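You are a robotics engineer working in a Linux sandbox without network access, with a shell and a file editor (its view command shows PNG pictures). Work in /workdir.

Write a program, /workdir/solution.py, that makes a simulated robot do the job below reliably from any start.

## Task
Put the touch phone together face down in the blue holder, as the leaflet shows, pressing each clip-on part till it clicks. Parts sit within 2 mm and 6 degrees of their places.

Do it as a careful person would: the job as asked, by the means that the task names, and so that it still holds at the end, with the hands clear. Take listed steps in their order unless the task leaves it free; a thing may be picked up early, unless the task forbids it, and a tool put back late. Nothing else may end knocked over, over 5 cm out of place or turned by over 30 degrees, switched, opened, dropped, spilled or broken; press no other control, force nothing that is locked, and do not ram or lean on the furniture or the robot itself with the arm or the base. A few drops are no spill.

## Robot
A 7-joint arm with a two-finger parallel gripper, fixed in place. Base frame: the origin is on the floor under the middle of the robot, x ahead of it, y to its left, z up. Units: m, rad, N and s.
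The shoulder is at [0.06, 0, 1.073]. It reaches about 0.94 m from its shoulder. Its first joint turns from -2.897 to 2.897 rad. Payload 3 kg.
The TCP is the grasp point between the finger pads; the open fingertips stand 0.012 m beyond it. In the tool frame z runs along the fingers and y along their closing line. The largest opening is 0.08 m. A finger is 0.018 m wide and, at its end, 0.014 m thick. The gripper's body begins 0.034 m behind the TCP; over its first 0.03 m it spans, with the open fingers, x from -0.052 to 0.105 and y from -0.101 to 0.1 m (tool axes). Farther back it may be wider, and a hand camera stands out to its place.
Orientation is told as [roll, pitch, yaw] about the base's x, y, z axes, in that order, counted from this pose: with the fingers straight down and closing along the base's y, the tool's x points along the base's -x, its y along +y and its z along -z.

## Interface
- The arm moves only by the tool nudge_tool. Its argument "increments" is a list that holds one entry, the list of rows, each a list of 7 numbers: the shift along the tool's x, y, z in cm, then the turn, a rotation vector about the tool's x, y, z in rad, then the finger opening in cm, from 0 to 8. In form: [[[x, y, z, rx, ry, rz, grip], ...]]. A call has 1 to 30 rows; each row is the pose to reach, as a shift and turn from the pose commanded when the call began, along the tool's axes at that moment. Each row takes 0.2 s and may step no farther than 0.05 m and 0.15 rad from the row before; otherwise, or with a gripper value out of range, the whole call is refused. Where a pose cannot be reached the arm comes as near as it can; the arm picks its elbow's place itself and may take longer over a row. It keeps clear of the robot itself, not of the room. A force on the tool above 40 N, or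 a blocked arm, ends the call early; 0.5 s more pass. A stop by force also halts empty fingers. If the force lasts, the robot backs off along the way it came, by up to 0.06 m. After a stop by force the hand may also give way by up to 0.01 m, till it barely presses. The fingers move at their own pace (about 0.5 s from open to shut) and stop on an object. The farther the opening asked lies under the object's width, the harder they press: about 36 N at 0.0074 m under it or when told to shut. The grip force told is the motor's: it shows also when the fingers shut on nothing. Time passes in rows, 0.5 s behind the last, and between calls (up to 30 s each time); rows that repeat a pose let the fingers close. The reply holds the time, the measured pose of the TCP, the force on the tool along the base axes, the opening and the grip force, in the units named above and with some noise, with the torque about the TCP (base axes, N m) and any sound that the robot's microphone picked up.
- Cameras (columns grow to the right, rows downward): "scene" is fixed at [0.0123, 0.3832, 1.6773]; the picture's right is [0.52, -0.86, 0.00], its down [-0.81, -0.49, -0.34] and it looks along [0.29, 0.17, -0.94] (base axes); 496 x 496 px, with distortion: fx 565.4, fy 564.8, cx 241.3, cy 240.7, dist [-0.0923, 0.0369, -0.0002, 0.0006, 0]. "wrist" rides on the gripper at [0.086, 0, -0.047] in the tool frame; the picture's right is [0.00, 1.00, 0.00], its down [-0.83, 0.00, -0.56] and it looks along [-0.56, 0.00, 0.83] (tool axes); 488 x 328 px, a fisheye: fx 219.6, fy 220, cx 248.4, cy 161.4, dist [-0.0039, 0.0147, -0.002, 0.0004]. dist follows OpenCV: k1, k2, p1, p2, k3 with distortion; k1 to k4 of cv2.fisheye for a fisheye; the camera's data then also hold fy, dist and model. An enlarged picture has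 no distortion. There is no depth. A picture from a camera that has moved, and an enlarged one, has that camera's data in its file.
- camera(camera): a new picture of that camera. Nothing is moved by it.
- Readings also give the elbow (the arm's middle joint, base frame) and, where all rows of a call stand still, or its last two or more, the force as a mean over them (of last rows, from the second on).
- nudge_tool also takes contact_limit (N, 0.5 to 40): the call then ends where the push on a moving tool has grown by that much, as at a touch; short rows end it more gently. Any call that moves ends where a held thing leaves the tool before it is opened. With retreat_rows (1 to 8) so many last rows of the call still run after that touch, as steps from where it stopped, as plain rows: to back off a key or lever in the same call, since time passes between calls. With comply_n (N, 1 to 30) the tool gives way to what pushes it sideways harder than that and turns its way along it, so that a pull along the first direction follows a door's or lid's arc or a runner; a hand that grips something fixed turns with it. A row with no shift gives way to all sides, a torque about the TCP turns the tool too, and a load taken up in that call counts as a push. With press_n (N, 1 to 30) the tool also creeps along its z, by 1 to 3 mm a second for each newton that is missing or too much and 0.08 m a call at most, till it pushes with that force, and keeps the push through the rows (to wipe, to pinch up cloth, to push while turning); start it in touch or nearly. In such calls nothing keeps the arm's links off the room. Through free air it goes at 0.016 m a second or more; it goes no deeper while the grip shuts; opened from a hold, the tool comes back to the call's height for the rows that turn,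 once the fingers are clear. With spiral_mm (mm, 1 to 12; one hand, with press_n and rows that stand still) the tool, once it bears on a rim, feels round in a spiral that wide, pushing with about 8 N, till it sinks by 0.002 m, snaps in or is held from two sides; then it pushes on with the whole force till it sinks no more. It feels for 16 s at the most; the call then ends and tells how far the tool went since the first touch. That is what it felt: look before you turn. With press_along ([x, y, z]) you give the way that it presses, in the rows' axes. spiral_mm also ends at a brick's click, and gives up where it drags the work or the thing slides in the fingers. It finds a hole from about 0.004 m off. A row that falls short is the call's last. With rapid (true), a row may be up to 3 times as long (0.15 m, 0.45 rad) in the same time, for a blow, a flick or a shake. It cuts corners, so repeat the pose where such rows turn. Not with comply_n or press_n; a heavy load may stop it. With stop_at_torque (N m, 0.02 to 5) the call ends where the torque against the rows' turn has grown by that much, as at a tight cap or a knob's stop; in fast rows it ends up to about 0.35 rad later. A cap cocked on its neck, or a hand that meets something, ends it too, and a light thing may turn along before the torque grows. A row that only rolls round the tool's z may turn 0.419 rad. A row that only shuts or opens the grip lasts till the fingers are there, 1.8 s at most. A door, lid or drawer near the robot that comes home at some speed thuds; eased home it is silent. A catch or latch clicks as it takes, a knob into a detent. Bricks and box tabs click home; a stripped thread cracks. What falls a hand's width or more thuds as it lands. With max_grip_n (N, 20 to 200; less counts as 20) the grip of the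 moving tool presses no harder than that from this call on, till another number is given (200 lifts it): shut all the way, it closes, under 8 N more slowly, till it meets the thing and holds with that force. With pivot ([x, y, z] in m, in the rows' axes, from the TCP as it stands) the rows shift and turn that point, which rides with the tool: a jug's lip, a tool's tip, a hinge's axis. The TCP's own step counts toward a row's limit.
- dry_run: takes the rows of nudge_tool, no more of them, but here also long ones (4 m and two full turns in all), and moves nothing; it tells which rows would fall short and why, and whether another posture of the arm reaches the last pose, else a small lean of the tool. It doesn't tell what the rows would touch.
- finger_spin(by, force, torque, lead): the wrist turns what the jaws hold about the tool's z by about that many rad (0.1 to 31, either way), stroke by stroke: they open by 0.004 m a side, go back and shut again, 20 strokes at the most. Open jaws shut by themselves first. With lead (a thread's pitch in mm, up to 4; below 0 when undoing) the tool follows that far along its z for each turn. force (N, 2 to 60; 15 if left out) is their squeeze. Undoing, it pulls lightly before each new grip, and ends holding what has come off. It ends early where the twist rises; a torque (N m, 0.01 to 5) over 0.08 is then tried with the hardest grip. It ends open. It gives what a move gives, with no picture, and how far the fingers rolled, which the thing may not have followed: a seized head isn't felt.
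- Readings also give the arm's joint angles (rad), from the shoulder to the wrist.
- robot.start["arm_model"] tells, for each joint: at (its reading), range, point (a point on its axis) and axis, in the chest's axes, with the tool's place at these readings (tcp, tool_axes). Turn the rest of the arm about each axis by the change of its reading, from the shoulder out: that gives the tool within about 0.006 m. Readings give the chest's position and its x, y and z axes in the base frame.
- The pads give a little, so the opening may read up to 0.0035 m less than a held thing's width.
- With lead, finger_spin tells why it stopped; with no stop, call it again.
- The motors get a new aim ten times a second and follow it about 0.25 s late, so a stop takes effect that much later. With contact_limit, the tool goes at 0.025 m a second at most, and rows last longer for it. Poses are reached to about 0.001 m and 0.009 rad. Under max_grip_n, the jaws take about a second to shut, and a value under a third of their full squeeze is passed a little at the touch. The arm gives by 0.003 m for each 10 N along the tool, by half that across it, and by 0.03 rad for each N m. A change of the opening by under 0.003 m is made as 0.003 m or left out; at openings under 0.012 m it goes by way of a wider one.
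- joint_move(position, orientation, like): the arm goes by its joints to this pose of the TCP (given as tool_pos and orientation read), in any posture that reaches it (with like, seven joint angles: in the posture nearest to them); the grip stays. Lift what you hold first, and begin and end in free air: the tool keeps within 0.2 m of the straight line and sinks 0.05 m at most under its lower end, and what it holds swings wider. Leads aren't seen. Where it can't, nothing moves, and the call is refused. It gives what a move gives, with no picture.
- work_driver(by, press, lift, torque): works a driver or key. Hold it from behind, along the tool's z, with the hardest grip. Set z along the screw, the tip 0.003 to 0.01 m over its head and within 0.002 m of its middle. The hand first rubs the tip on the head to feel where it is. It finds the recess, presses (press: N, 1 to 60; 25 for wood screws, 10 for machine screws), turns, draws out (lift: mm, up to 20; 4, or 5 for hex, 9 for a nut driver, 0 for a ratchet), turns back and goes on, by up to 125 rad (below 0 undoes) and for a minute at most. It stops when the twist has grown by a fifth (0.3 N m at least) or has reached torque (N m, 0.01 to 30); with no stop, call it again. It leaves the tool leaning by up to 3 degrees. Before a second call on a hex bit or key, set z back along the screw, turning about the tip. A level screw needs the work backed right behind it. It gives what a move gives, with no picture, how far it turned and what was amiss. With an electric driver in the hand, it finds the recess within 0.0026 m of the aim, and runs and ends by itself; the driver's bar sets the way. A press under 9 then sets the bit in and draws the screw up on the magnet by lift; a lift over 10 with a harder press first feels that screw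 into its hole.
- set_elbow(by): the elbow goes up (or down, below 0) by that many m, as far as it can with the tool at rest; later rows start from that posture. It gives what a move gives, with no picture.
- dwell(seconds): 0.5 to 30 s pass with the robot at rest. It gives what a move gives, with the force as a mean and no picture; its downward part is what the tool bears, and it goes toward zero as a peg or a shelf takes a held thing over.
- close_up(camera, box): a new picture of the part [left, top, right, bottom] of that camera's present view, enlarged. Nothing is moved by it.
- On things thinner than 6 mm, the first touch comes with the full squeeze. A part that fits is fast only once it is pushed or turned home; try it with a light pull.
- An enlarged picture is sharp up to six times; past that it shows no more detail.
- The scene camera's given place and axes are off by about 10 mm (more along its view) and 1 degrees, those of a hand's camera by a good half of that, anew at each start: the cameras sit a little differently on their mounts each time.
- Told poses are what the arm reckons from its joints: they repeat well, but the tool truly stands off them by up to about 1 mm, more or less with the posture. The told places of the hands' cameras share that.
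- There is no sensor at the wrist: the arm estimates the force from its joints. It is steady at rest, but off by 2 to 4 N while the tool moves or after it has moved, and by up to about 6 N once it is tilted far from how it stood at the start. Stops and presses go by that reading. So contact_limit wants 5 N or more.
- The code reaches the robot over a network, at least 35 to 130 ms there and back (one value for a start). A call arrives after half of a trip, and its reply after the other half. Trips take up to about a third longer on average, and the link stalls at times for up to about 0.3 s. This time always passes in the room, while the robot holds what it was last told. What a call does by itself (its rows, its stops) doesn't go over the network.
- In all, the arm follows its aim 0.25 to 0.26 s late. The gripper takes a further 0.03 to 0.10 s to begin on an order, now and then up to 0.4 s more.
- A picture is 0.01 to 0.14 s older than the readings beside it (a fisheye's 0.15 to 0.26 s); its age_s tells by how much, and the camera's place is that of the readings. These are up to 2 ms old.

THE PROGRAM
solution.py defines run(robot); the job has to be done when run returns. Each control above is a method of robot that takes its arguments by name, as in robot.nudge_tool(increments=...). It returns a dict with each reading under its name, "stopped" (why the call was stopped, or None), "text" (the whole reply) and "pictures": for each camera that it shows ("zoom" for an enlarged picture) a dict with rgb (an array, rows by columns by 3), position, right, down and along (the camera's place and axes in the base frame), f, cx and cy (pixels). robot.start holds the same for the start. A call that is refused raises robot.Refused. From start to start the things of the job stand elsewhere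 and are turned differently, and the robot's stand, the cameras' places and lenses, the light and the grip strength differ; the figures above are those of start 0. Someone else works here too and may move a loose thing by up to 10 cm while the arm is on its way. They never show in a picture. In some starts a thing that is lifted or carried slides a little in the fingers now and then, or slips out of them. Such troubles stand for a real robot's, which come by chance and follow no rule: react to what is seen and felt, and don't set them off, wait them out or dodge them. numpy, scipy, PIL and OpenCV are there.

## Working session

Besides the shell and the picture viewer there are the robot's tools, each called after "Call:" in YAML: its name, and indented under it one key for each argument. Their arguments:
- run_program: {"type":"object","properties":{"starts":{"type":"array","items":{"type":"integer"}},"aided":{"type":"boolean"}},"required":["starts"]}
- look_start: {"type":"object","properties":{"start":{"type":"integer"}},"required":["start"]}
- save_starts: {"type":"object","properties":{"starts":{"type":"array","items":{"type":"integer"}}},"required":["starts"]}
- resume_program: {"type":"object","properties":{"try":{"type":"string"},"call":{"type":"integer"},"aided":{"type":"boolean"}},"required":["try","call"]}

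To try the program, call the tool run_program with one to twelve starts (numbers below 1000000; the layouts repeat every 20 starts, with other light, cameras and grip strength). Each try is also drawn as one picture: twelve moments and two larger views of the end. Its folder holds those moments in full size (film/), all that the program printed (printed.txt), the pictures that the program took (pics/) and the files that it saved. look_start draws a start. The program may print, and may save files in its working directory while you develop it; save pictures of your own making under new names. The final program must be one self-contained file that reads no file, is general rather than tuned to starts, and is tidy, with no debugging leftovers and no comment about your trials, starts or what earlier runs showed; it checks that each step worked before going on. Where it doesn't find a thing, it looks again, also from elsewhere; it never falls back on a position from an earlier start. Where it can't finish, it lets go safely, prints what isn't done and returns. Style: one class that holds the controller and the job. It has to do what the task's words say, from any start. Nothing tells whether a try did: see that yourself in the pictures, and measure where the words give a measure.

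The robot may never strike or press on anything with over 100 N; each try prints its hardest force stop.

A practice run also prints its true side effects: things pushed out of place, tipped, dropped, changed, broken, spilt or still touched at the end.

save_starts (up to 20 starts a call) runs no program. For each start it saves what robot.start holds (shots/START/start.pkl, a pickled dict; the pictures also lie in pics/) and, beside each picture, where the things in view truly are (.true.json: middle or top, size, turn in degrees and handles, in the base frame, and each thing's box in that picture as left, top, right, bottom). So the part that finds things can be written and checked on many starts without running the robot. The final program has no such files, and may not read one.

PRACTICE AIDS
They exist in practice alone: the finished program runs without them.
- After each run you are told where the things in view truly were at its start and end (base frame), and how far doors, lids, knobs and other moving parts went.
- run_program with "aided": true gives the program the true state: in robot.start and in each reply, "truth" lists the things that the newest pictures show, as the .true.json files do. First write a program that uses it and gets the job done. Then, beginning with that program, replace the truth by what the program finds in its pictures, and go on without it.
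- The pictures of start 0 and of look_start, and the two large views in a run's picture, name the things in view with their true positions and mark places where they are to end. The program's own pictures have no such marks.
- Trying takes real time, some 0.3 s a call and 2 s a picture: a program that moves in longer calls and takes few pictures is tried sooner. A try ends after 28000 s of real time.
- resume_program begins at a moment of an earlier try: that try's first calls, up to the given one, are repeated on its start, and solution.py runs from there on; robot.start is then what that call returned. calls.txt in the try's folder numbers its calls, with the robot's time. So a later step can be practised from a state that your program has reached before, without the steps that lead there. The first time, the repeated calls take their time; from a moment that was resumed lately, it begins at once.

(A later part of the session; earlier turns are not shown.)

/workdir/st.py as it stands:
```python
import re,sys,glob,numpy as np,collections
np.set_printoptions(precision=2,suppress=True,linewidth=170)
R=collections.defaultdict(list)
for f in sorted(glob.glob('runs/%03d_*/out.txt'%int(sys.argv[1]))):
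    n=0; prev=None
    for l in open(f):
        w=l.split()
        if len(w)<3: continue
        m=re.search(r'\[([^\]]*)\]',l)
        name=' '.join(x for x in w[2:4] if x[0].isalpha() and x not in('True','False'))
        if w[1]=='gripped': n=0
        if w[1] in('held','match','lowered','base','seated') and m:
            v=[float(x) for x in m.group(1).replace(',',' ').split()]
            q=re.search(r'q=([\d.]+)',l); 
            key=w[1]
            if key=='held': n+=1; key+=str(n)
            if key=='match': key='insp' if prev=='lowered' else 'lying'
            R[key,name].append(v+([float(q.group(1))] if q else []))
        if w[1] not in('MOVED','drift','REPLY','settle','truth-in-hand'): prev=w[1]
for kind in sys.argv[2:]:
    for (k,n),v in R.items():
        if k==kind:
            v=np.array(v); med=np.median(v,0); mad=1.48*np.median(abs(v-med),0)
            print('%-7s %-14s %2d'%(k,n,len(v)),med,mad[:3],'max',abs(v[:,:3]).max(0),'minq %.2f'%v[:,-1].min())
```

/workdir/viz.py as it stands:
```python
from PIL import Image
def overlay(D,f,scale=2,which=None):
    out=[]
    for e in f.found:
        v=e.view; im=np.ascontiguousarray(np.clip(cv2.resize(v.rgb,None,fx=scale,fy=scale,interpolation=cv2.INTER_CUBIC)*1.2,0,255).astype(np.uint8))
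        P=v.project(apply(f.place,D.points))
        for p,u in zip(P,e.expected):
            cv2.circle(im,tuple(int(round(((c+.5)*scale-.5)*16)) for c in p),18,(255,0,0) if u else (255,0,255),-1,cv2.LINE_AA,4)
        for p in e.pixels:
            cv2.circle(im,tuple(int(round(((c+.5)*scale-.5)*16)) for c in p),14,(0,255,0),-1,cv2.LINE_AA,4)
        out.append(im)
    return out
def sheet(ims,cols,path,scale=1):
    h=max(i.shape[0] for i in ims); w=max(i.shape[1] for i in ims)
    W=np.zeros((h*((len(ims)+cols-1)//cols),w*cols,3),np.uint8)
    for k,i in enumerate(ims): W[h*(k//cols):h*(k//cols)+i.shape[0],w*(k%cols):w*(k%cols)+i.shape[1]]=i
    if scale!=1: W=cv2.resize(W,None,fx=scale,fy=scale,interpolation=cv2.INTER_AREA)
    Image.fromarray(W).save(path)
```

```bash
cd /workdir && cat src/a_models.py src/b_vision.py
```

```text
"""Puts the touch phone together, face down in the blue holder, in the leaflet's order.

Every part is found by the edges of its outline and markings. The hand camera is first
calibrated on the holder; each part is then measured where it lies, again in the fingers,
and once more in its seat. Poses are 4x4 matrices in the base frame, in m. A part's frame
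lies in the middle of its underside, with x toward the earpiece end; its drawing is in mm.
"""
import contextlib
import copy
import itertools
import time
from dataclasses import dataclass

import cv2
import numpy as np
from scipy.spatial.transform import Rotation

MM = 0.001
UP = np.array([0, 0, 1.0])
EDGE_NOISE = 0.2   # mm, of one edge point
SHAKE = 0.001      # rad, of the hand camera's told pose
COLOURS = {
    "wood": (150, 112, 62), "table": (150, 150, 145), "blue": (48, 72, 110),
    "rose": (185, 130, 105), "cream": (190, 180, 155), "glass": (135, 133, 130),
    "black": (40, 40, 40), "white": (200, 200, 190), "orange": (175, 95, 25),
    "laminate": (50, 68, 92), "gold": (200, 170, 80), "silver": (165, 163, 150),
    "teal": (35, 115, 85), "red": (165, 55, 45), "yellow": (190, 150, 25),
    "green": (50, 115, 60), "amber": (185, 140, 55), "lens": (39, 57, 102),
    "grey": (57, 60, 59),
}


def box(length, width, x=0.0, y=0.0, corner=0.4, sides="nesw"):
    """The straight sides of a rectangle, anticlockwise, less `corner` at both ends."""
    a, b = length / 2, width / 2
    lines = {"s": (corner - a, -b, a - corner, -b), "e": (a, corner - b, a, b - corner),
             "n": (a - corner, b, corner - a, b), "w": (-a, b - corner, -a, corner - b)}
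    return [np.add(lines[side], (x, y, x, y)) for side in sides]


def disc(radius, x=0.0, y=0.0):
    """Short tangents all round a circle, anticlockwise."""
    turns = np.linspace(0, 2 * np.pi, 12 if radius < 2 else 24, endpoint=False)
    return [np.array([x + radius * c + 0.1 * s, y + radius * s - 0.1 * c,
                      x + radius * c - 0.1 * s, y + radius * s + 0.1 * c])
            for c, s in zip(np.cos(turns), np.sin(turns))]


def mark(lines, height, inside, outside=None, wall=0.0, bevel=0.0, glossy=False):
    """An edge between two colours; outside None is whatever the part lies on.

    `wall` is the height of a step that drops outward (above 0) or inward (below 0), `bevel`
    the radius that rounds it. On a glossy face, reflections may change the colour.
    """
    return lines, height, inside, outside, wall, bevel, glossy


def tone(colours):
    return np.log(np.asarray(colours, np.float32) + 12)


class Drawing:
    """Sample points along a thing's edges, with their normals and colours."""

    def __init__(self, spacing, *marks):
        rows, self.inside = [], []
        for index, (lines, height, inside, outside, wall, bevel, glossy) in enumerate(marks):
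            self.inside.append(inside)
            step = tone(COLOURS[outside or "wood"]) - tone(COLOURS[inside])
            for x0, y0, x1, y1 in lines:
                length = np.hypot(x1 - x0, y1 - y0)
                count = max(1, round(length / spacing))
                for t in (np.arange(count) + 0.5) / count:
                    rows.append([x0 + t * (x1 - x0), y0 + t * (y1 - y0), height,
                                 (y1 - y0) / length, (x0 - x1) / length, 0, wall, bevel, index,
                                 outside is None or glossy, *(step / np.linalg.norm(step))])
        rows = np.array(rows, float)
        self.points, self.normals = rows[:, :3] * MM, rows[:, 3:6]
        self.wall, self.bevel, self.mark = rows[:, 6] * MM, rows[:, 7] * MM, rows[:, 8].astype(int)
        self.any_colour, self.contrast = rows[:, 9] > 0, rows[:, 10:13]
        self.height = float(np.median(self.points[:, 2]))
        self.radius = float(np.linalg.norm(self.points[:, :2], axis=1).max())
        self.large = self.radius > 0.025

    def seen_from(self, eye):
        """The sample points, moved round their bevels to where an eye at that place sees them."""
        sight = eye - self.points
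        tilt = np.arctan2(-np.sum(sight * self.normals, axis=1), sight[:, 2])[:, None]
        return self.points + self.bevel[:, None] * (
            (np.cos(tilt) - 1) * self.normals + (np.sin(tilt) - 1) * UP)

    def spread_out(self, count):
        """About `count` of the sample points, as many from each mark."""
        groups = [np.flatnonzero(self.mark == index) for index in np.unique(self.mark)]
        share = (np.arange(count // len(groups)) + 0.5) / (count // len(groups))
        return np.concatenate([group[(share * len(group)).astype(int)] for group in groups])

    def without(self, hidden):
        """A copy that lacks the sample points marked as hidden."""
        other = copy.copy(self)
        for name in ("points", "normals", "wall", "bevel", "mark", "any_colour", "contrast"):
            setattr(other, name, getattr(self, name)[~hidden])
        return other


DRAWINGS = {
    "holder": Drawing(
        2.0,
        mark(box(136, 84, corner=4, sides="ns") + box(136, 24, 0, 26, sides="ew")
             + box(136, 24, 0, -26, sides="ew"), 0, "blue", "table", 18, 2.25),
        mark([(45.95, 5.4, 45.95, -5.4), (46.76, -5.49, 53.24, -0.61),
              (53.24, 0.61, 46.76, 5.49)] * 3, 0, "yellow", "blue")),
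    "stand": Drawing(2.0, mark(box(79.8, 35.6, corner=1), 0, "black", "wood", 10)),
    "touch panel": Drawing(
        2.0,
        mark(box(111.9, 58, corner=10), 4.5, "rose", None, 4.5),
        mark(box(67.9, 46), 1.3, "glass", "cream", glossy=True),
        mark(box(5, 12, 45.9) * 3, 1.3, "black", "cream")),
    "display module": Drawing(
        2.0,
        mark(box(73, 49.6), 3.0, "white", None, 3.0),
        mark(box(13.9, 30, -28.95, sides="nes"), 2.9, "orange", "white")),
    "home button": Drawing(
        0.8,
        mark(box(8, 18, corner=1), 3.0, "amber", None, 3.0, 0.4),
        mark(disc(1.63) * 3, 3.0, "black", "amber")),
    "earpiece": Drawing(
        0.8,
        mark(box(6, 15, corner=0.7), 3.0, "black", None, 3.0, 0.2),
        mark(box(3.7, 10.1), 3.0, "white", "black")),
    "main board": Drawing(
        2.0,
        mark(box(104, 49.8, corner=7), 1.2, "laminate", None, 1.2),
        mark(box(26.05, 20.05, -2), 1.2, "gold", "laminate"),
        mark(box(23.9, 17.9, -2), 1.2, "laminate", "gold"),
        mark(box(13.1, 15, 22, -8.9), 2.1, "silver", "laminate", 1.0),
        mark(box(5.9, 14, -44.05, 4), 2.1, "silver", "laminate", 1.0),
        mark([line for y in (-4, -8, -12) for line in box(4.1, 2.5, 36, y)],
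             1.2, "gold", "laminate")),
    "camera": Drawing(
        0.6,
        mark(box(9, 9, corner=0.7), 5.0, "black", None, 5.0),
        *[mark(disc(1.63) * 2, 7.1, "lens", "grey", glossy=True)] * 2),
    "shield can": Drawing(
        1.0,
        mark(box(23.9, 17.95, corner=0.6), 2.3, "silver", None, 2.3, 0.3),
        mark([line for x in (-7, 0, 7) for y in (-4, 4) for line in disc(0.6, x, y)],
             2.3, "black", "silver")),
    "inner frame": Drawing(
        2.0,
        mark(box(111.9, 58, corner=10), 5.5, "rose", None, 5.5),
        mark(box(15.6, 26, 24, -11, sides="ew") + box(15.6, 12, 24, 15, sides="ew"),
             6.1, "black", "cream", 1.6),
        mark(box(6.1, 6.1, 24, -11.05) + box(6.1, 6.1, 24, 14.95), 6.1, "gold", "black"),
        mark(box(46, 35, -12, sides="nsw"), 4.5, "glass", "cream", glossy=True),
        mark(box(11.8, 11.8, 43.95, 7.97), 4.5, "black", "cream", -0.2)),
    "coin motor": Drawing(
        0.8,
        mark(disc(5.02), 3.3, "silver", None, 3.3),
        mark(disc(3.83), 3.3, "green", "silver")),
    "ringer": Drawing(
        1.0,
        mark(box(10, 22, corner=0.8), 3.8, "black", None, 3.8, 0.4),
        mark(box(7.3, 17.1), 3.8, "red", "black")),
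    "memory card": Drawing(
        0.8,
        mark(box(15, 6.3, 0, -2.25, sides="sw"), 1.1, "black", None, 1.1),
        mark(box(15, 4.4, 0, 3.3, sides="nww"), 1.1, "red"),
        mark(box(15, 4.4, 0, 3.3, sides="ees"), 1.1, "red", "black")),
    "sim card": Drawing(
        1.0,
        mark([(-7.1, -12.5, 7.1, -12.5), (7.5, -12.1, 7.5, 7.6), (2.6, 12.5, -7.1, 12.5),
              (-7.5, 12.1, -7.5, -12.1)], 0.85, "yellow", None, 0.85),
        mark([(7.1, 8.45, 3.5, 12.05)] * 3, 0.85, "yellow", "black")),
    "battery": Drawing(
        1.5,
        mark([(-23.4, -18.9, 19.6, -18.9), (19.6, 18.9, -23.4, 18.9), (-24.4, 18, -24.4, -18)],
             4.7, "teal", None, 4.7, 0.4),
        mark(box(24.5, 9.25, -7.3, -10.55), 4.7, "white", "teal"),
        mark([(20.45, -18, 20.45, 18)], 4.7, "teal", "black"),
        mark([line for y in (-9, 0, 9) for line in box(3.2, 3.7, 22.9, y, sides="ns")],
             4.7, "gold", "black")),
    "back cover": Drawing(
        2.0,
        mark(box(111.9, 58, corner=10), 5.3, "rose", None, 5.3),
        mark(disc(5.4, 44, 8), 5.3, "white", "rose", glossy=True),
        mark(disc(3.7, 44, 8), 5.3, "black", "white"),
        mark(box(6.9, 16, -45.95, sides="ew") * 2, 5.3, "black", "rose")),
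}
HOLDER, STAND = DRAWINGS["holder"], DRAWINGS["stand"]

def pose(x=0.0, y=0.0, z=0.0, yaw=0.0):
    c, s = np.cos(yaw), np.sin(yaw)
    return np.array([[c, -s, 0, x], [s, c, 0, y], [0, 0, 1, z], [0, 0, 0, 1.0]])


def twist(six):
    """The pose given by a shift and a rotation vector."""
    out = np.eye(4)
    out[:3, 3], out[:3, :3] = six[:3], Rotation.from_rotvec(six[3:6]).as_matrix()
    return out


def between(a, b):
    """Shift and rotation vector that lead from pose a to pose b, in a's axes."""
    step = np.linalg.inv(a) @ b
    return np.r_[step[:3, 3], Rotation.from_matrix(step[:3, :3]).as_rotvec()]


def apply(frame, points):
    return np.asarray(points) @ frame[:3, :3].T + frame[:3, 3]


def yaw_of(frame):
    return np.arctan2(frame[1, 0], frame[0, 0])


def wrap(angle, period=2 * np.pi):
    return (angle + period / 2) % period - period / 2


class View:
    """A picture with its lens; `frame` is the camera's pose, `told` that pose uncorrected."""

    def __init__(self, picture, correction=np.eye(4)):
        self.lens = picture
        self.rgb = picture["rgb"].astype(np.float32)
        self.told = np.eye(4)
        axes = np.column_stack([picture["right"], picture["down"], picture["along"]])
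        self.told[:3, :3] = Rotation.from_matrix(axes).as_matrix()
        self.told[:3, 3] = picture["position"]
        self.frame = self.told @ correction

    def project(self, points, frame=None):
        frame = self.frame if frame is None else frame
        local = (points - frame[:3, 3]) @ frame[:3, :3]
        flat = local[..., :2] / np.maximum(local[..., 2:], 1e-3)
        lens = self.lens
        if "dist" in lens:
            r = np.linalg.norm(flat, axis=-1, keepdims=True) + 1e-9
            k = lens["dist"]
            if lens["model"] == "fisheye":
                a = np.arctan(r)
                flat = flat * a / r * np.polyval([k[3], k[2], k[1], k[0], 1], a * a)
            else:
                flat = flat * np.polyval([k[4], k[1], k[0], 1], np.minimum(r * r, 1))
        return flat * (lens["f"], lens.get("fy", lens["f"])) + (lens["cx"], lens["cy"])

    def sample(self, points):
        """Colours at a 2-d array of points, and whether each point is in the picture."""
        pixels = self.project(points).astype(np.float32)
        rows, columns = self.rgb.shape[:2]
        seen = np.all((pixels > 1) & (pixels < (columns - 2, rows - 2)), axis=-1)
        return cv2.remap(self.rgb, pixels, None, cv2.INTER_LINEAR,
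                         borderMode=cv2.BORDER_REPLICATE), seen


def edge_map(views, middle, half, cell):
    """Colour edges of about unit strength, and tones, on a grid round the pose `middle`."""
    xs, ys = (np.arange(-h, h + 1) * cell for h in half)
    grid = apply(middle, np.stack([*np.meshgrid(xs, ys), np.zeros((len(ys), len(xs)))], axis=-1))
    edges, tones, weight = (np.zeros(grid.shape[:2] + (n,), np.float32) for n in (6, 3, 1))
    for view in views:
        colours, seen = view.sample(grid)
        level = tone(cv2.GaussianBlur(colours, (0, 0), 0.9))
        slope = np.dstack([cv2.Sobel(level, -1, 1, 0), cv2.Sobel(level, -1, 0, 1)]) / 8
        slope /= np.linalg.norm(slope, axis=-1, keepdims=True) + 0.03
        edges += slope * seen[..., None]
        tones += tone(colours) * seen[..., None]
        weight += seen[..., None]
    return edges / np.maximum(weight, 1), tones / np.maximum(weight, 1)


def likeness(tones, colour):
    """How well tones match a named colour, from 0 to 1; tint counts more than brightness."""
    difference = tones - tone(COLOURS[colour])
    bright = difference.mean(axis=-1)
    tint = np.sum((difference - bright[..., None]) ** 2, axis=-1)
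    return np.exp(-tint / 0.1 - bright ** 2 / 0.9)


def scan(drawing, views, middle, half, turns, cell, count=1):
    """The best few poses of a drawing in the plane of `middle`, within `half`, with scores."""
    rim = int(drawing.radius / cell) + 3
    nx, ny = (round(h / cell) for h in half)
    heights = dict(zip(drawing.mark, drawing.points[:, 2]))
    maps = {height: edge_map(views, middle @ pose(z=height), (nx + rim, ny + rim), cell)
            for height in set(heights.values())}
    edges = {index: maps[height][0] for index, height in heights.items()}
    fills = {index: likeness(maps[height][1], drawing.inside[index])
             for index, height in heights.items()}
    picked, filled = drawing.spread_out(96), drawing.spread_out(48)
    inner = drawing.points[filled] - drawing.normals[filled] * max(0.6 * MM, 0.9 * cell)
    best = np.full((2 * ny + 1, 2 * nx + 1), -1, np.float32)
    best_turn = np.zeros_like(best)
    for turn in turns:
        axes = pose(yaw=turn)[:2, :2]
        normals = drawing.normals[picked, :2] @ axes.T
        wanted = (normals[:, :, None] * drawing.contrast[picked, None, :]).reshape(-1, 1, 6)
        score = np.zeros_like(best)
        cells = np.round(drawing.points[picked, :2] @ axes.T / cell).astype(int) + rim
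        for (i, j), index, weights in zip(cells, drawing.mark[picked], wanted * 0.65 / len(picked)):
            score += cv2.transform(edges[index][j:j + 2 * ny + 1, i:i + 2 * nx + 1], weights)
        cells = np.round(inner[:, :2] @ axes.T / cell).astype(int) + rim
        for (i, j), index in zip(cells, drawing.mark[filled]):
            score += fills[index][j:j + 2 * ny + 1, i:i + 2 * nx + 1] * (0.35 / len(filled))
        best_turn[score > best] = turn
        best = np.maximum(best, score)
    peaks = []
    for _ in range(count):
        j, i = np.unravel_index(best.argmax(), best.shape)
        peaks.append((float(best[j, i]),
                      middle @ pose((i - nx) * cell, (j - ny) * cell, yaw=best_turn[j, i])))
        cv2.circle(best, (int(i), int(j)), int(0.6 * rim) + 2, -1, -1)
    return peaks


def best_match(drawing, views, guesses, half, turns, cell):
    """The best score and pose from scans round several guesses, such as at several heights."""
    return max((scan(drawing, views, guess, half, turns, cell)[0] for guess in guesses),
               key=lambda peak: peak[0])


def turns_within(drawing, angle, cell):
    """Turns up to `angle` either way, so close that no edge moves by much more than a cell."""
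    count = int(np.ceil(angle * drawing.radius / (1.5 * cell)))
    return np.linspace(-angle, angle, 2 * count + 1)


@dataclass
class Edges:
    """Where a drawing's sample points were found in one view."""
    view: View
    points: np.ndarray
    pixels: np.ndarray
    across: np.ndarray
    index: np.ndarray
    expected: np.ndarray

    def misfit(self, place, camera):
        """Distance of each point from its edge, in mm across the line of sight."""
        pixels = self.view.project(apply(place, self.points), camera)
        return np.sum((pixels - self.pixels) * self.across, axis=1)


def find_edges(drawing, view, place, reach):
    """Looks up to `reach` either side of each expected edge for the right step in colour."""
    own = drawing.seen_from(apply(np.linalg.inv(place), view.frame[:3, 3]))
    points = apply(place, own)
    normals = drawing.normals @ place[:3, :3].T
    along = np.cross(place[:3, 2], normals)
    sight = view.frame[:3, 3] - points
    wall_shown = drawing.wall * np.sum(normals * sight, axis=1) / np.abs(sight @ place[:3, 2])
    pixel = np.linalg.norm(sight, axis=1).mean() / view.lens["f"]
    step = max(0.6 * pixel, reach / 25)
    count = int(reach / step) + 4
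    offsets = np.arange(-count, count + 1) * step
    lines = points[:, None] + offsets[:, None] * normals[:, None]
    strips = [view.sample(lines + side * pixel * along[:, None]) for side in (-1.5, 0, 1.5)]
    profile = cv2.GaussianBlur(np.mean([s[0] for s in strips], axis=0), (5, 1), 1.0)
    usable = strips[1][1].all(axis=1) & (wall_shown < 0.2 * MM)

    change = tone(profile[:, 4:]) - tone(profile[:, :-4])
    size = np.linalg.norm(change, axis=-1)
    aligned = np.sum(change * drawing.contrast[:, None], axis=-1)
    strength = np.where(drawing.any_colour[:, None], size, np.where(aligned > 0.6 * size, aligned, 0))
    slope = np.linalg.norm(profile[:, 3:-1] - profile[:, 1:-3], axis=-1)
    peak = (slope[:, 1:-1] >= slope[:, :-2]) & (slope[:, 1:-1] > slope[:, 2:])
    strength = strength[:, 1:-1] * peak
    nearness = np.exp(-0.5 * (offsets[3:-3] / reach) ** 2)
    rows, k = np.arange(len(points)), (np.sqrt(strength) * nearness).argmax(axis=1)
    left, top, right = (slope[rows, k + i] for i in range(3))
    found = offsets[k + 3] + step * 0.5 * (left - right) / np.minimum(left - 2 * top + right, -1e-6)

    index = np.flatnonzero(usable & (strength[rows, k] > 0.06))
    spots = points[index] + found[index, None] * normals[index]
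    pixels = view.project(spots)
    tangent = view.project(spots + MM * along[index]) - pixels
    across = tangent[:, ::-1] * (1, -1) / np.linalg.norm(tangent, axis=1, keepdims=True)
    return Edges(view, own[index], pixels, across * pixel / MM, index, usable)


def robust_step(misfits, x, tolerance):
    """Improves the unknowns x, each in units of its expected size; stray edges count little."""
    first = misfits(x)
    slopes = np.column_stack([(misfits(x + step) - first) / 0.01 for step in 0.01 * np.eye(len(x))])
    change = np.zeros(len(x))
    for width in tolerance * np.array([4, 3, 2, 1.5, 1, 1, 1, 1]):
        weights = 1 / (1 + ((first + slopes @ change) / width) ** 2) ** 2 / EDGE_NOISE ** 2
        change = -np.linalg.solve((slopes.T * weights) @ slopes + np.eye(len(x)),
                                  (slopes.T * weights) @ first + x)
    return x + change


def shaken(camera, wobble):
    """A camera's pose, turned a little: its told pose is unsteady by about SHAKE."""
    return camera @ twist(np.r_[0, 0, 0, wobble * SHAKE, 0])


def calibrate(drawing, views, place, doubt):
    """The hand camera's mounting error, and the pose of a level thing of known height.

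    In each view the thing may show up to `doubt` away from where it is expected.
    """
    spread = np.array([6 * MM] * 3 + [0.012] * 3 + [10 * MM, 10 * MM, 0.02 * MM, 0.002, 0.002, 0.05])

    def unpack(x):
        return twist(x[:6] * spread[:6]), place @ twist(x[6:12] * spread[6:])

    def misfits(x):
        correction, spot = unpack(x)
        return np.concatenate([edges.misfit(spot, shaken(edges.view.told @ correction, wobble))
                               for edges, wobble in zip(found, x[12:].reshape(-1, 2))])

    x = np.zeros(12 + 2 * len(views))
    found, loose = [], np.array([3 * MM, 3 * MM, 6 * MM, 0.015, 0.015, 0.04])
    guesses = [place @ pose(z=z) for z in np.arange(-doubt, doubt + MM, 3 * MM)]
    for view in views:
        _, near = best_match(drawing, [view], guesses, (1.5 * doubt, 1.5 * doubt),
                             turns_within(drawing, 0.07, MM), MM)
        found += fit(drawing, [view], near, loose, reach=3 * MM).found
    for tolerance in (5, 1, 0.3):
        x = robust_step(misfits, x, tolerance)
    for radius in (3, 2, 1.5, 1.0, 0.5, 0.35):
        correction, spot = unpack(x)
        for view in views:
            view.frame = view.told @ correction
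        found = [find_edges(drawing, view, spot, radius * MM) for view in views]
        x = robust_step(misfits, x, radius / 2)
    correction, spot = unpack(x)
    return correction, Fit.judge(drawing, spot, found, misfits(x))


@dataclass
class Fit:
    """A measured pose, and the shares of the edges in view that agree with it."""
    place: np.ndarray
    quality: float   # of all edges
    weakest: float   # of the mark that agrees least
    found: list

    @classmethod
    def judge(cls, drawing, place, found, misfits):
        marks = np.concatenate([drawing.mark[edges.index] for edges in found])
        agreeing = np.bincount(marks[np.abs(misfits) < 0.2], minlength=len(drawing.inside))
        expected = sum(np.bincount(drawing.mark[edges.expected], minlength=len(drawing.inside))
                       for edges in found)
        return cls(place, agreeing.sum() / max(expected.sum(), 10),
                   np.min((agreeing + 1) / (expected + 1)), found)


def fit(drawing, views, start, spread, prior=None, reach=MM):
    """Refines the pose `start` of a drawing, held to `prior` by the deviations `spread`."""
    prior = start if prior is None else prior

    def misfits(x):
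        place = prior @ twist(x[:6] * spread)
        return np.concatenate([edges.misfit(place, shaken(edges.view.frame, wobble))
                               for edges, wobble in zip(found, x[6:].reshape(-1, 2))])

    x = np.r_[between(prior, start) / spread, np.zeros(2 * len(views))]
    for radius in (reach, reach * 0.65, 0.5 * MM, 0.4 * MM):
        found = [find_edges(drawing, view, prior @ twist(x[:6] * spread), radius) for view in views]
        x = robust_step(misfits, x, radius / MM / 2)
    return Fit.judge(drawing, prior @ twist(x[:6] * spread), found, misfits(x))


def fit_aslant(drawing, views, level):
    """Fits a thing that may lie aslant, starting from several tilts of its best level pose."""
    spread = np.array([5 * MM, 5 * MM, 5 * MM, 0.15, 0.15, 0.1])
    tilt, reach = min(0.3, 8 * MM / drawing.radius), MM + 0.05 * drawing.radius
    results = []
    for roll, pitch in itertools.product((0, -tilt, tilt), repeat=2):
        rough = fit(drawing, views, level @ twist([0, 0, 0, roll, pitch, 0]), spread, reach=reach)
        results.append(fit(drawing, views, rough.place, spread, reach=reach / 2))
    return max(results, key=lambda result: round(result.quality + result.weakest / 3, 1))


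def slide_between(drawing, place, before, after):
    """How far a thing's face has shifted along x between two views from the same place."""
    cell = (0.4 if drawing.large else 0.15) * MM
    face = pose(*apply(place, drawing.height * UP))
    outline = (apply(place, drawing.points) - face[:3, 3])[:, :2] / cell
    reach, rim = round(7 * MM / cell), 2 * round(0.7 * MM / cell) + 1
    half = np.abs(outline).max(axis=0).astype(int) + (reach + 1, 1)
    first, second = (edge_map([view], face, half, cell)[0][..., :3] for view in (before, after))
    mask = np.zeros(first.shape[:2], np.uint8)
    cv2.fillConvexPoly(mask, cv2.convexHull((outline + half).astype(np.int32)), 1)
    first *= (np.linalg.norm(first, axis=-1) * cv2.erode(mask, np.ones((rim, rim))))[..., None]
    return (cv2.matchTemplate(second, first[:, reach:-reach], cv2.TM_CCORR).argmax() - reach) * cell
```

```bash
cd /workdir && cat src/z_dev.py; cat build.sh ev.sh; grep -n -i "ringer" runs/032_start2/out.txt | cut -c1-220 | head -80
```

```text
import pickle, time, traceback
np.set_printoptions(suppress=True, precision=2, linewidth=200)


RESUME = None
LAST = None


class Spy:
    def __init__(self, robot, job):
        self.robot, self.job, self.start, self.Refused, self.calls = robot, job, robot.start, robot.Refused, 0
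        if "wrist" not in (self.start.get("pictures") or {}):
            self.start = dict(robot.dwell(seconds=0.5), pictures=robot.camera(camera="wrist")["pictures"])

    def __getattr__(self, name):
        def call(**kw):
            self.calls += 1
            reply = getattr(self.robot, name)(**kw)
            if name != "close_up":
                rows = kw.get("increments", [[[]]])[0]
                print("c%d" % self.calls, name, len(rows), np.round(rows[-1], 3), {k: v for k, v in kw.items() if k != "increments"},
                      "STOP=", reply.get("stopped"), "|", " | ".join(l for l in reply["text"].split("\n") if not l.startswith(("chest", "elbow", "truth")))[:900], file=self.job.replies, flush=True)
            self.job.heard(name, reply)
            return reply
        return call


class Dev(PhoneAssembler):
    def __init__(self, robot):
        self.out, self.replies = open("out.txt", "w"), open("replies.txt", "w")
        self.log, self.fits, self.truth, self.current = [], [], {}, None
        super().__init__(Spy(robot, self))
        self.heard("start", robot.start)

    def heard(self, name, reply):
        for t in reply.get("truth") or []:
            new = np.r_[np.array(t.get("centre", t.get("top"))) * 1000, t.get("yaw") or 0]
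            old = self.truth.get(t["name"])
            if old is not None and np.abs(new - old).max() > 2.5 and not (self.current and self.current in t["name"]):
                self.note("MOVED", t["name"], old, new)
            if old is None or np.abs(new - old).max() > 2.5:
                self.truth[t["name"]] = new
            if self.current and self.current in t["name"] and "rest" not in t["name"] and getattr(self, "held", None) is not None and name == "close_up":
                self.note("truth-in-hand", apply(np.linalg.inv(self.hand), new[:3] / 1000) * 1000)
        if name == "nudge_tool":
            extra = [line[:60] for line in reply["text"].split("\n") if line.startswith("heard") or (
                line.startswith("stopped") and "as much as was asked" not in line)]
            if extra:
                self.note("REPLY", extra)

    def fit_part(self, part):
        self.current = {"back cover": "cover"}.get(part.name, part.name)
        self.note("=====", part.name)
        keep = "aim unsure opening fisheye mount sightings correction level placed stands pulled".split()
        pickle.dump({k: getattr(self, k) for k in keep}, open("state_%d.pkl" % self.robot.calls, "wb"))
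        super().fit_part(part)

    def close_up(self, spot, radius):
        view = super().close_up(spot, radius)
        view.number = len(self.log)
        self.log.append(dict(view.lens, hand=self.hand, opening=self.reply["grip_width"], call=self.robot.calls,
                             rgb=cv2.imencode(".jpg", view.lens["rgb"], [cv2.IMWRITE_JPEG_QUALITY, 96,
                                              cv2.IMWRITE_JPEG_SAMPLING_FACTOR, cv2.IMWRITE_JPEG_SAMPLING_FACTOR_444])[1]))
        return view

    def note(self, *words):
        out = []
        words = [next(k for k, v in DRAWINGS.items() if v is w) if isinstance(w, Drawing) else "v%d" % w.number if isinstance(w, View) else w for w in words]
        for w in words:
            if isinstance(w, Fit):
                numbers = [e.view.number for e in w.found]
                self.fits.append((words[0], words[1] if isinstance(words[1], str) else "holder", w.place, numbers))
                w = "q=%.2f w=%.2f fit#%d v%d" % (w.quality, w.weakest, len(self.fits) - 1, numbers[0])
            elif isinstance(w, str) and "tool_pos" in w:
                w = "F%s" % self.reply["ft_force"]
            elif isinstance(w, (float, np.floating)):
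                w = "%.4f" % w if abs(w) < 0.1 or words[0] == "level" else "%.2f" % w
            out.append(str(w))
        print("c%d" % self.robot.calls, *out, file=self.out, flush=True)


def run(robot):
    job = Dev(robot)
    try:
        if RESUME:
            job.__dict__.update(pickle.load(open(RESUME[0], "rb")))
            for part in PARTS[RESUME[1]:RESUME[2]]:
                job.fit_part(part)
            job.tidy_up()
        else:
            if LAST:
                del PARTS[LAST:]
            job.assemble()
            job.tidy_up()
        job.note("DONE")
    except Exception:
        job.note("FAILED", traceback.format_exc()[-400:].replace("\n", " | "))
        print(traceback.format_exc()[-80:])
            job.tidy_up()
    job.out.close()
    pickle.dump(dict(views=job.log, fits=job.fits, correction=job.correction, placed=job.placed),
                open("log.pkl", "wb"))
#!/bin/bash
cd /workdir; cat src/a_models.py <(echo) src/b_vision.py src/c_job.py src/${1:-z_dev}.py > solution.py; python3 -m py_compile solution.py
#!/bin/bash
# events of a run: ./ev.sh 024
cd /workdir; grep -E "TROUBLE|SUNK|COAXED|REPLY|SHORT|touched|FAILED|DETOUR|MOVED|DROP" runs/$1_start*/out.txt | grep -vE "REPLY \['heard: snap'\]|MOVED (panel rest|frame rest|touch panel|inner frame|ringer|main board)" | sed 's/runs.[0-9]*_start//; s/.out.txt//' | cut -c1-${2:-150}
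for d in runs/$1_start*; do echo -n "$(basename $d | cut -c10-):$(grep -c 'heard: snap' $d/out.txt):$(tail -1 $d/out.txt | cut -c1-11); "; done; echo
274:c352 ===== ringer
282:c362 match ringer 0.78 [  0.19   0.92   0.46  -0.43  -0.04 -42.82] q=1.00 w=1.00 fit#44 v114
284:c365 gripped ringer 0.0090 20.20 [-0.1, -0.7, 0.2] [0.16 0.   0.23]
286:c366 held ringer 0.0090 [ 0.04 -0.27 -0.06 -5.89 -0.22  1.82] q=0.58 w=0.51 fit#45 v116
288:c370 hold ringer 0.0000 v117
293:c375 lowered ringer False [-0.15  0.15  2.7  -4.78 -3.89  1.92] 0.18 [0.7, -0.1, 2.1]
296:c381 match ringer 0.70 [-0.09  0.01  1.   55.38 -9.61 15.35] q=1.00 w=1.00 fit#46 v118
297:c381 seated ringer [-0.09  0.01  1.   55.38 -9.61 15.35] 1.64
299:c384 COAXED ringer [-0.56  0.41  1.79 -0.   -3.   -1.68] [0.7, -0.9, 4.7]
302:c389 match ringer 0.79 [-0.45  0.44  0.92 59.5  -2.5  -5.86] q=1.00 w=1.00 fit#47 v120
303:c389 seated ringer [-0.45  0.44  0.92 59.5  -2.5  -5.86] 1.58
307:c392 COAXED ringer [0.26 0.31 2.74 5.   7.   0.3 ] [0.0, 0.9, 2.7]
310:c397 match ringer 0.78 [ 1.16 -0.18  1.15 51.94 -1.98  3.89] q=1.00 w=1.00 fit#48 v122
311:c397 seated ringer [ 1.16 -0.18  1.15 51.94 -1.98  3.89] 1.73
314:c401 COAXED ringer [0.51 0.87 2.76 5.   0.01 5.32] [-0.6, -2.2, 5.4]
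317:c406 match ringer 0.77 [ -0.23   0.02   1.03  51.9  -12.86  -1.26] q=1.00 w=1.00 fit#49 v124
318:c406 seated ringer [ -0.23   0.02   1.03  51.9  -12.86  -1.26] 1.64
320:c409 COAXED ringer [-0.46  0.49  3.37  4.   -0.01 -3.68] [-2.3, -0.4, 6.9]
323:c414 match ringer 0.78 [ 1.17 -0.4   1.22 50.62 -5.72  0.76] q=1.00 w=1.00 fit#50 v126
324:c414 seated ringer [ 1.17 -0.4   1.22 50.62 -5.72  0.76] 1.79
326:c417 gripped ringer 0.0091 19.60 [0.2, 0.5, 1.2] [ 0.35  0.   -1.51]
328:c418 held ringer 0.0091 [ 0.08 -0.25 -0.02  3.17  0.17 -0.75] q=0.58 w=0.51 fit#51 v128
330:c422 hold ringer 0.0000 v129
333:c425 lowered ringer False [-0.13 -0.51  1.6   1.83  1.17  0.37] 0.80 [0.2, 0.5, 3.4]
336:c431 match ringer 0.79 [-0.07  0.69  0.96 54.26  3.61 57.3 ] q=0.96 w=0.93 fit#52 v130
337:c431 seated ringer [-0.07  0.69  0.96 54.26  3.61 57.3 ] 1.56
339:c434 COAXED ringer [-0.33  1.14  1.84  9.    2.01  2.31] [0.6, 0.1, 3.5]
342:c439 match ringer 0.76 [-0.21 -1.52  0.37 -3.56 -9.55 -1.98] q=1.00 w=1.00 fit#53 v132
343:c439 seated ringer [-0.21 -1.52  0.37 -3.56 -9.55 -1.98] 0.45
345:c442 COAXED ringer [ 0.42 -0.2   2.48 -3.    2.    1.32] [-0.5, -2.7, 5.5]
348:c447 match ringer 0.70 [  0.81  -0.67   0.34 -10.44 -12.33   1.12] q=1.00 w=1.00 fit#54 v134
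349:c447 seated ringer [  0.81  -0.67   0.34 -10.44 -12.33   1.12] 0.51
```

```bash
cd /workdir && sed -n 240,352p runs/032_start2/out.txt | cut -c1-170; cat t16.py; cat lg.py
```

```text
c313 press inner frame 0.83 [-1.1 -2.3  5. ] False
c314 press inner frame 0.53 [-1.  -2.4  9.6] False
c315 press inner frame 0.33 [-2.8 -5.3 15. ] False
c316 press inner frame 0.13 [-2.7 -5.1 19.4] False
c317 REPLY ['heard: snap']
c317 press inner frame -0.97 [-4.1 -6.9 23.3] True
c318 ===== coin motor
c320 drift [ 0.05  0.02 -0.18 -0.73  0.43 -0.12]
c322 drift [ 0.15 -0.37  0.09  0.38 -0.78 -1.16]
c322 base inner frame [ 0.11  0.39  0.16  0.1   0.35 -2.11] q=0.53 w=0.40 fit#38 v101
c322 candidates 0.80[ -3.6 -94.8  -2.   -0. ] 0.55[ 280.    23.6   -2.  -200. ]
c324 drift [ 0.24  0.06 -0.25  0.37  0.59 -0.17]
c326 drift [ 0.01  0.34 -0.03  0.47  0.06  0.42]
c326 match coin motor 0.86 [ 0.02  0.    0.44 -0.07 -0.01  0.14] q=1.00 w=1.00 fit#39 v103
c328 settle [0.47 0.09 0.09 1.99 2.07 1.56]
c329 gripped coin motor 0.0088 18.80 [2.3, 0.3, 1.5] [-0.4   0.    0.81]
c330 truth-in-hand [ 0.23 -1.08  2.  ]
c330 held coin motor 0.0088 [ 0.01 -0.22 -0.04 -2.11 -0.12  0.  ] q=1.00 w=1.00 fit#40 v105
c334 truth-in-hand [-0.37 -0.85  1.69]
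c334 hold coin motor 0.0000 v106
c335 settle [-0.61  0.17 -0.29 -6.88 -3.12  2.71]
c336 settle [-0.42 -0.07  0.01  2.12 -2.11  2.72]
c337 settle [-0.34 -0.14 -0.19  2.12 -2.11  2.72]
c338 lowered coin motor False [-0.07 -0.14  3.9   2.12 -2.11  2.72] -0.19 [0.0, -0.1, 0.3]
c342 drift [-0.16  0.32  0.05  0.55 -0.35  0.14]
c344 drift [-0.05  0.07  0.01  0.36 -0.3   0.03]
c344 match coin motor 0.66 [ -0.74   1.94   0.77 126.16 -15.16 149.55] q=0.94 w=0.94 fit#41 v107
c344 seated coin motor [ -0.74   1.94   0.77 126.82  -5.66  -0.25] 1.37
c346 settle [ 0.05  0.17  0.04 -2.   -2.   -0.47]
c347 COAXED coin motor [-0.68  1.34  2.24  2.   -0.   -1.07] [1.6, 2.4, 4.4]
c350 drift [ 0.09 -0.06 -0.07 -0.9   0.55  0.28]
c352 drift [-0.08 -0.1   0.3   0.9   0.32 -0.39]
c352 match coin motor 0.78 [-0.21 -1.08 -0.05 -0.17  4.14 -0.03] q=0.99 w=0.97 fit#42 v109
c352 seated coin motor [-0.21 -1.08 -0.05 -0.17  4.14 -0.03] -0.0272
c352 ===== ringer
c354 drift [ 0.75  0.29 -0.58 -1.14 -6.53 -4.63]
c356 drift [ 0.03  0.07 -0.09  0.93 -0.55  0.66]
c358 drift [ 0.03 -0.16  0.    0.87 -0.29  0.51]
c358 base inner frame [ 0.26  0.48  0.06 -0.16 -0.01  0.61] q=0.53 w=0.32 fit#43 v112
c358 candidates 0.56[-51.6 -98.4  -2.  100. ]
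c360 drift [-0.04 -0.01 -0.09  0.82 -0.23  0.14]
c362 drift [ 0.15 -0.15 -0.06 -0.75 -0.45  0.54]
c362 match ringer 0.78 [  0.19   0.92   0.46  -0.43  -0.04 -42.82] q=1.00 w=1.00 fit#44 v114
c364 settle [-0.16 -0.06  0.17 -3.06 -3.56 -3.48]
c365 gripped ringer 0.0090 20.20 [-0.1, -0.7, 0.2] [0.16 0.   0.23]
c366 truth-in-hand [ 0.81 -1.22  1.39]
c366 held ringer 0.0090 [ 0.04 -0.27 -0.06 -5.89 -0.22  1.82] q=0.58 w=0.51 fit#45 v116
c370 truth-in-hand [ 0.83 -0.45  1.11]
c370 hold ringer 0.0000 v117
c371 settle [-0.38 -0.61  0.08  2.21  5.12  1.93]
c372 settle [-0.17 -0.54  0.08  2.21  5.12  1.93]
c373 settle [-0.35 -0.38  0.58  4.22 -3.88  1.94]
c374 settle [ 0.22  0.22  0.19 -4.78 -3.89  1.92]
c375 lowered ringer False [-0.15  0.15  2.7  -4.78 -3.89  1.92] 0.18 [0.7, -0.1, 2.1]
c379 drift [ 0.25  0.04  0.22 -0.29 -0.59  0.05]
c381 drift [ 0.23  0.03  0.12  1.47 -1.27  0.27]
c381 match ringer 0.70 [-0.09  0.01  1.   55.38 -9.61 15.35] q=1.00 w=1.00 fit#46 v118
c381 seated ringer [-0.09  0.01  1.   55.38 -9.61 15.35] 1.64
c383 settle [ 0.04  0.08  0.19  4.   -2.    2.25]
c384 COAXED ringer [-0.56  0.41  1.79 -0.   -3.   -1.68] [0.7, -0.9, 4.7]
c387 drift [ 0.03  0.14  0.11 -0.02 -0.23 -1.44]
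c389 drift [-0.14 -0.1   0.07 -0.05  1.03  0.27]
c389 match ringer 0.79 [-0.45  0.44  0.92 59.5  -2.5  -5.86] q=1.00 w=1.00 fit#47 v120
c389 seated ringer [-0.45  0.44  0.92 59.5  -2.5  -5.86] 1.58
c391 settle [-0.32  0.36 -0.16  2.   -3.   -2.74]
c392 MOVED coin motor [480. 589. 769. -42.] [479. 586. 769. -41.]
c392 MOVED square camera [493. 603. 768. -44.] [493. 600. 767. -45.]
c392 COAXED ringer [0.26 0.31 2.74 5.   7.   0.3 ] [0.0, 0.9, 2.7]
c395 drift [ 0.12 -0.27  0.07  0.19 -1.54 -0.6 ]
c397 drift [ 0.01 -0.13  0.39  0.03 -0.61  0.89]
c397 match ringer 0.78 [ 1.16 -0.18  1.15 51.94 -1.98  3.89] q=1.00 w=1.00 fit#48 v122
c397 seated ringer [ 1.16 -0.18  1.15 51.94 -1.98  3.89] 1.73
c399 settle [ 0.03 -0.76  0.16  1.99 -3.01 -5.51]
c400 settle [-0.1   0.23  0.26  1.99 -3.01 -5.51]
c401 COAXED ringer [0.51 0.87 2.76 5.   0.01 5.32] [-0.6, -2.2, 5.4]
c404 drift [-0.04 -0.35 -0.01 -0.01 -1.3  -0.47]
c406 drift [ 0.25 -0.04  0.07  0.01 -1.58  0.11]
c406 match ringer 0.77 [ -0.23   0.02   1.03  51.9  -12.86  -1.26] q=1.00 w=1.00 fit#49 v124
c406 seated ringer [ -0.23   0.02   1.03  51.9  -12.86  -1.26] 1.64
c408 settle [-0.33  0.34 -0.23 -2.    0.   -2.09]
c409 COAXED ringer [-0.46  0.49  3.37  4.   -0.01 -3.68] [-2.3, -0.4, 6.9]
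c412 drift [-0.11  0.13 -0.1  -0.44  0.08 -0.54]
c414 drift [-0.17  0.12  0.03 -0.17 -0.38 -0.43]
c414 match ringer 0.78 [ 1.17 -0.4   1.22 50.62 -5.72  0.76] q=1.00 w=1.00 fit#50 v126
c414 seated ringer [ 1.17 -0.4   1.22 50.62 -5.72  0.76] 1.79
c416 settle [-0.33  0.14  0.33  1.19 -0.61  1.21]
c417 gripped ringer 0.0091 19.60 [0.2, 0.5, 1.2] [ 0.35  0.   -1.51]
c418 truth-in-hand [ 0.53 -0.72 -0.08]
c418 held ringer 0.0091 [ 0.08 -0.25 -0.02  3.17  0.17 -0.75] q=0.58 w=0.51 fit#51 v128
c422 truth-in-hand [ 0.58 -0.81 -0.3 ]
c422 hold ringer 0.0000 v129
c423 settle [-0.06 -0.29 -0.1   1.83  1.17  0.37]
c424 settle [-0.06 -0.29 -0.    1.83  1.17  0.37]
c425 lowered ringer False [-0.13 -0.51  1.6   1.83  1.17  0.37] 0.80 [0.2, 0.5, 3.4]
c429 drift [-0.03 -0.28  0.36 -0.75 -0.41  1.24]
c431 drift [ 0.11 -0.09  0.05  0.59  0.13  1.45]
c431 match ringer 0.79 [-0.07  0.69  0.96 54.26  3.61 57.3 ] q=0.96 w=0.93 fit#52 v130
c431 seated ringer [-0.07  0.69  0.96 54.26  3.61 57.3 ] 1.56
c433 settle [ 0.26 -0.2  -0.06 -2.    2.   -1.05]
c434 COAXED ringer [-0.33  1.14  1.84  9.    2.01  2.31] [0.6, 0.1, 3.5]
c437 drift [-0.17 -0.09 -0.08  0.33  0.37 -1.59]
c439 drift [-0.01  0.27 -0.08  0.43  0.1  -1.07]
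c439 match ringer 0.76 [-0.21 -1.52  0.37 -3.56 -9.55 -1.98] q=1.00 w=1.00 fit#53 v132
c439 seated ringer [-0.21 -1.52  0.37 -3.56 -9.55 -1.98] 0.45
c441 settle [-0.2   0.17 -0.12  3.   -2.01 -3.71]
c442 COAXED ringer [ 0.42 -0.2   2.48 -3.    2.    1.32] [-0.5, -2.7, 5.5]
c445 drift [-0.13  0.25  0.13  0.6  -0.05 -1.47]
c447 drift [ 0.23 -0.06 -0.07  1.28 -0.54 -1.33]
c447 match ringer 0.70 [  0.81  -0.67   0.34 -10.44 -12.33   1.12] q=1.00 w=1.00 fit#54 v134
c447 seated ringer [  0.81  -0.67   0.34 -10.44 -12.33   1.12] 0.51
c447 ===== memory card
c449 drift [ 0.2   0.06  0.09 -0.58 -0.34  0.62]
c451 drift [-0.14 -0.03 -0.08  0.8   1.98 -0.01]
exec(open('lg.py').read())
G=Log(sys.argv[1])
ims=[np.ascontiguousarray(G.view(int(a)).rgb.astype(np.uint8)) for a in sys.argv[2:]]
for i,a in zip(ims,sys.argv[2:]): cv2.putText(i,a,(4,16),0,.55,(255,255,0),1)
sheet(ims,4 if len(ims)>9 else 3,'pics/o.png',.8 if len(ims)>9 else 1)
import pickle,sys,time,glob
exec(open('/workdir/src/a_models.py').read()+open('/workdir/src/b_vision.py').read()+open('/workdir/src/c_job.py').read()); exec(open('/workdir/viz.py').read())
np.set_printoptions(suppress=True,precision=2,linewidth=190)
class Log:
    def __init__(s,run):
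        run=str(run).split(":"); s.dir=glob.glob("/workdir/runs/%03d_*%s"%(int(run[0]),"start"+run[1] if len(run)>1 else ""))[0]
        s.d=pickle.load(open(s.dir+'/log.pkl','rb')); s.corr=s.d['correction']; s.fits=s.d['fits']; s.placed=s.d['placed']
    def view(s,i):
        z=dict(s.d['views'][i]); z['rgb']=cv2.imdecode(z['rgb'],1); v=View(z,s.corr); v.number=i; v.hand=z['hand']; return v
    def views(s,l): return [s.view(i) for i in l]
def residuals(D,f):
    """rows: mark, nx, ny, tilt, outward offset mm, view, px, py"""
    out=[]
    for k,e in enumerate(f.found):
        P=apply(f.place,e.points); N=D.normals[e.index]@f.place[:3,:3].T
        g=np.sum((e.view.project(P+N*MM)-e.view.project(P))*e.across,axis=1)
        r=-e.misfit(f.place,e.view.frame)/g; s=e.view.frame[:3,3]-P
        t=np.arctan2(-np.sum(s*N,1),s[:,2])
        out.append(np.c_[D.mark[e.index],D.normals[e.index,:2],t,r,np.full(len(r),k),D.points[e.index,:2]*1000])
    return np.vstack(out)
```

```bash
cd /workdir && python3 t16.py 32:2 118 119 124 132 134 135; python3 st.py 32 seated | head -40
```

```text
seated  touch panel     8 [-0.17  0.12  0.11 -0.04  1.09  0.18] [0.22 0.14 0.08] max [0.36 0.36 0.26] minq -5.26
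seated  display module  8 [-0.38  0.03 -0.18  0.18 -9.91 -0.8 ] [0.16 0.38 0.16] max [0.65 0.45 0.35] minq -3.40
seated  home button     8 [-0.34 -0.3   0.12 -8.47  3.21  0.75] [0.52 0.2  0.14] max [0.75 0.56 0.49] minq -8.34
seated  earpiece        9 [-0.05 -0.24  0.16 -2.78 -6.98  2.81] [0.41 0.28 0.25] max [1.4  0.5  0.54] minq -45.99
seated  main board      7 [-0.18 -0.02 -0.05  0.52  0.92 -0.97] [0.16 0.18 0.04] max [0.31 0.37 0.19] minq -3.75
seated  camera          7 [-0.18  0.32  1.18  5.96  5.85 -3.36] [0.46 0.13 0.15] max [0.53 0.68 1.42] minq -18.57
seated  shield can      8 [-0.07  0.01  0.52  1.07  1.29 -0.14] [0.18 0.19 0.19] max [1.22 0.34 0.75] minq -202.64
seated  inner frame     7 [-0.09 -0.02  1.25  0.52  2.13 -0.13] [0.12 0.24 0.09] max [0.43 0.29 1.39] minq -2.52
seated  coin motor      8 [-0.04  0.26  0.11 -1.88  0.54  0.02] [0.59 0.56 0.28] max [0.74 1.94 0.77] minq -0.25
seated  ringer         14 [-0.17 -0.21  0.35  1.44 -7.52  1.36] [0.16 0.33 0.55] max [1.17 1.52 1.22] minq -16.12
seated  memory card     7 [-0.11 -0.09  0.92  0.91  5.01  1.89] [0.19 0.31 0.53] max [0.57 0.57 1.58] minq -1.35
seated  sim card        7 [-0.32  0.04  1.26  8.13  6.46  0.37] [0.15 0.27 0.15] max [0.44 0.47 1.95] minq -2.98
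seated  battery         7 [ 0.01  0.04  1.3  -0.75  1.16  0.84] [0.15 0.1  0.07] max [0.46 0.34 1.67] minq -1.84
seated  back cover      7 [ 0.01 -0.12  1.16  2.98  0.22  0.77] [0.21 0.18 0.13] max [0.31 0.35 1.37] minq -5.59
```

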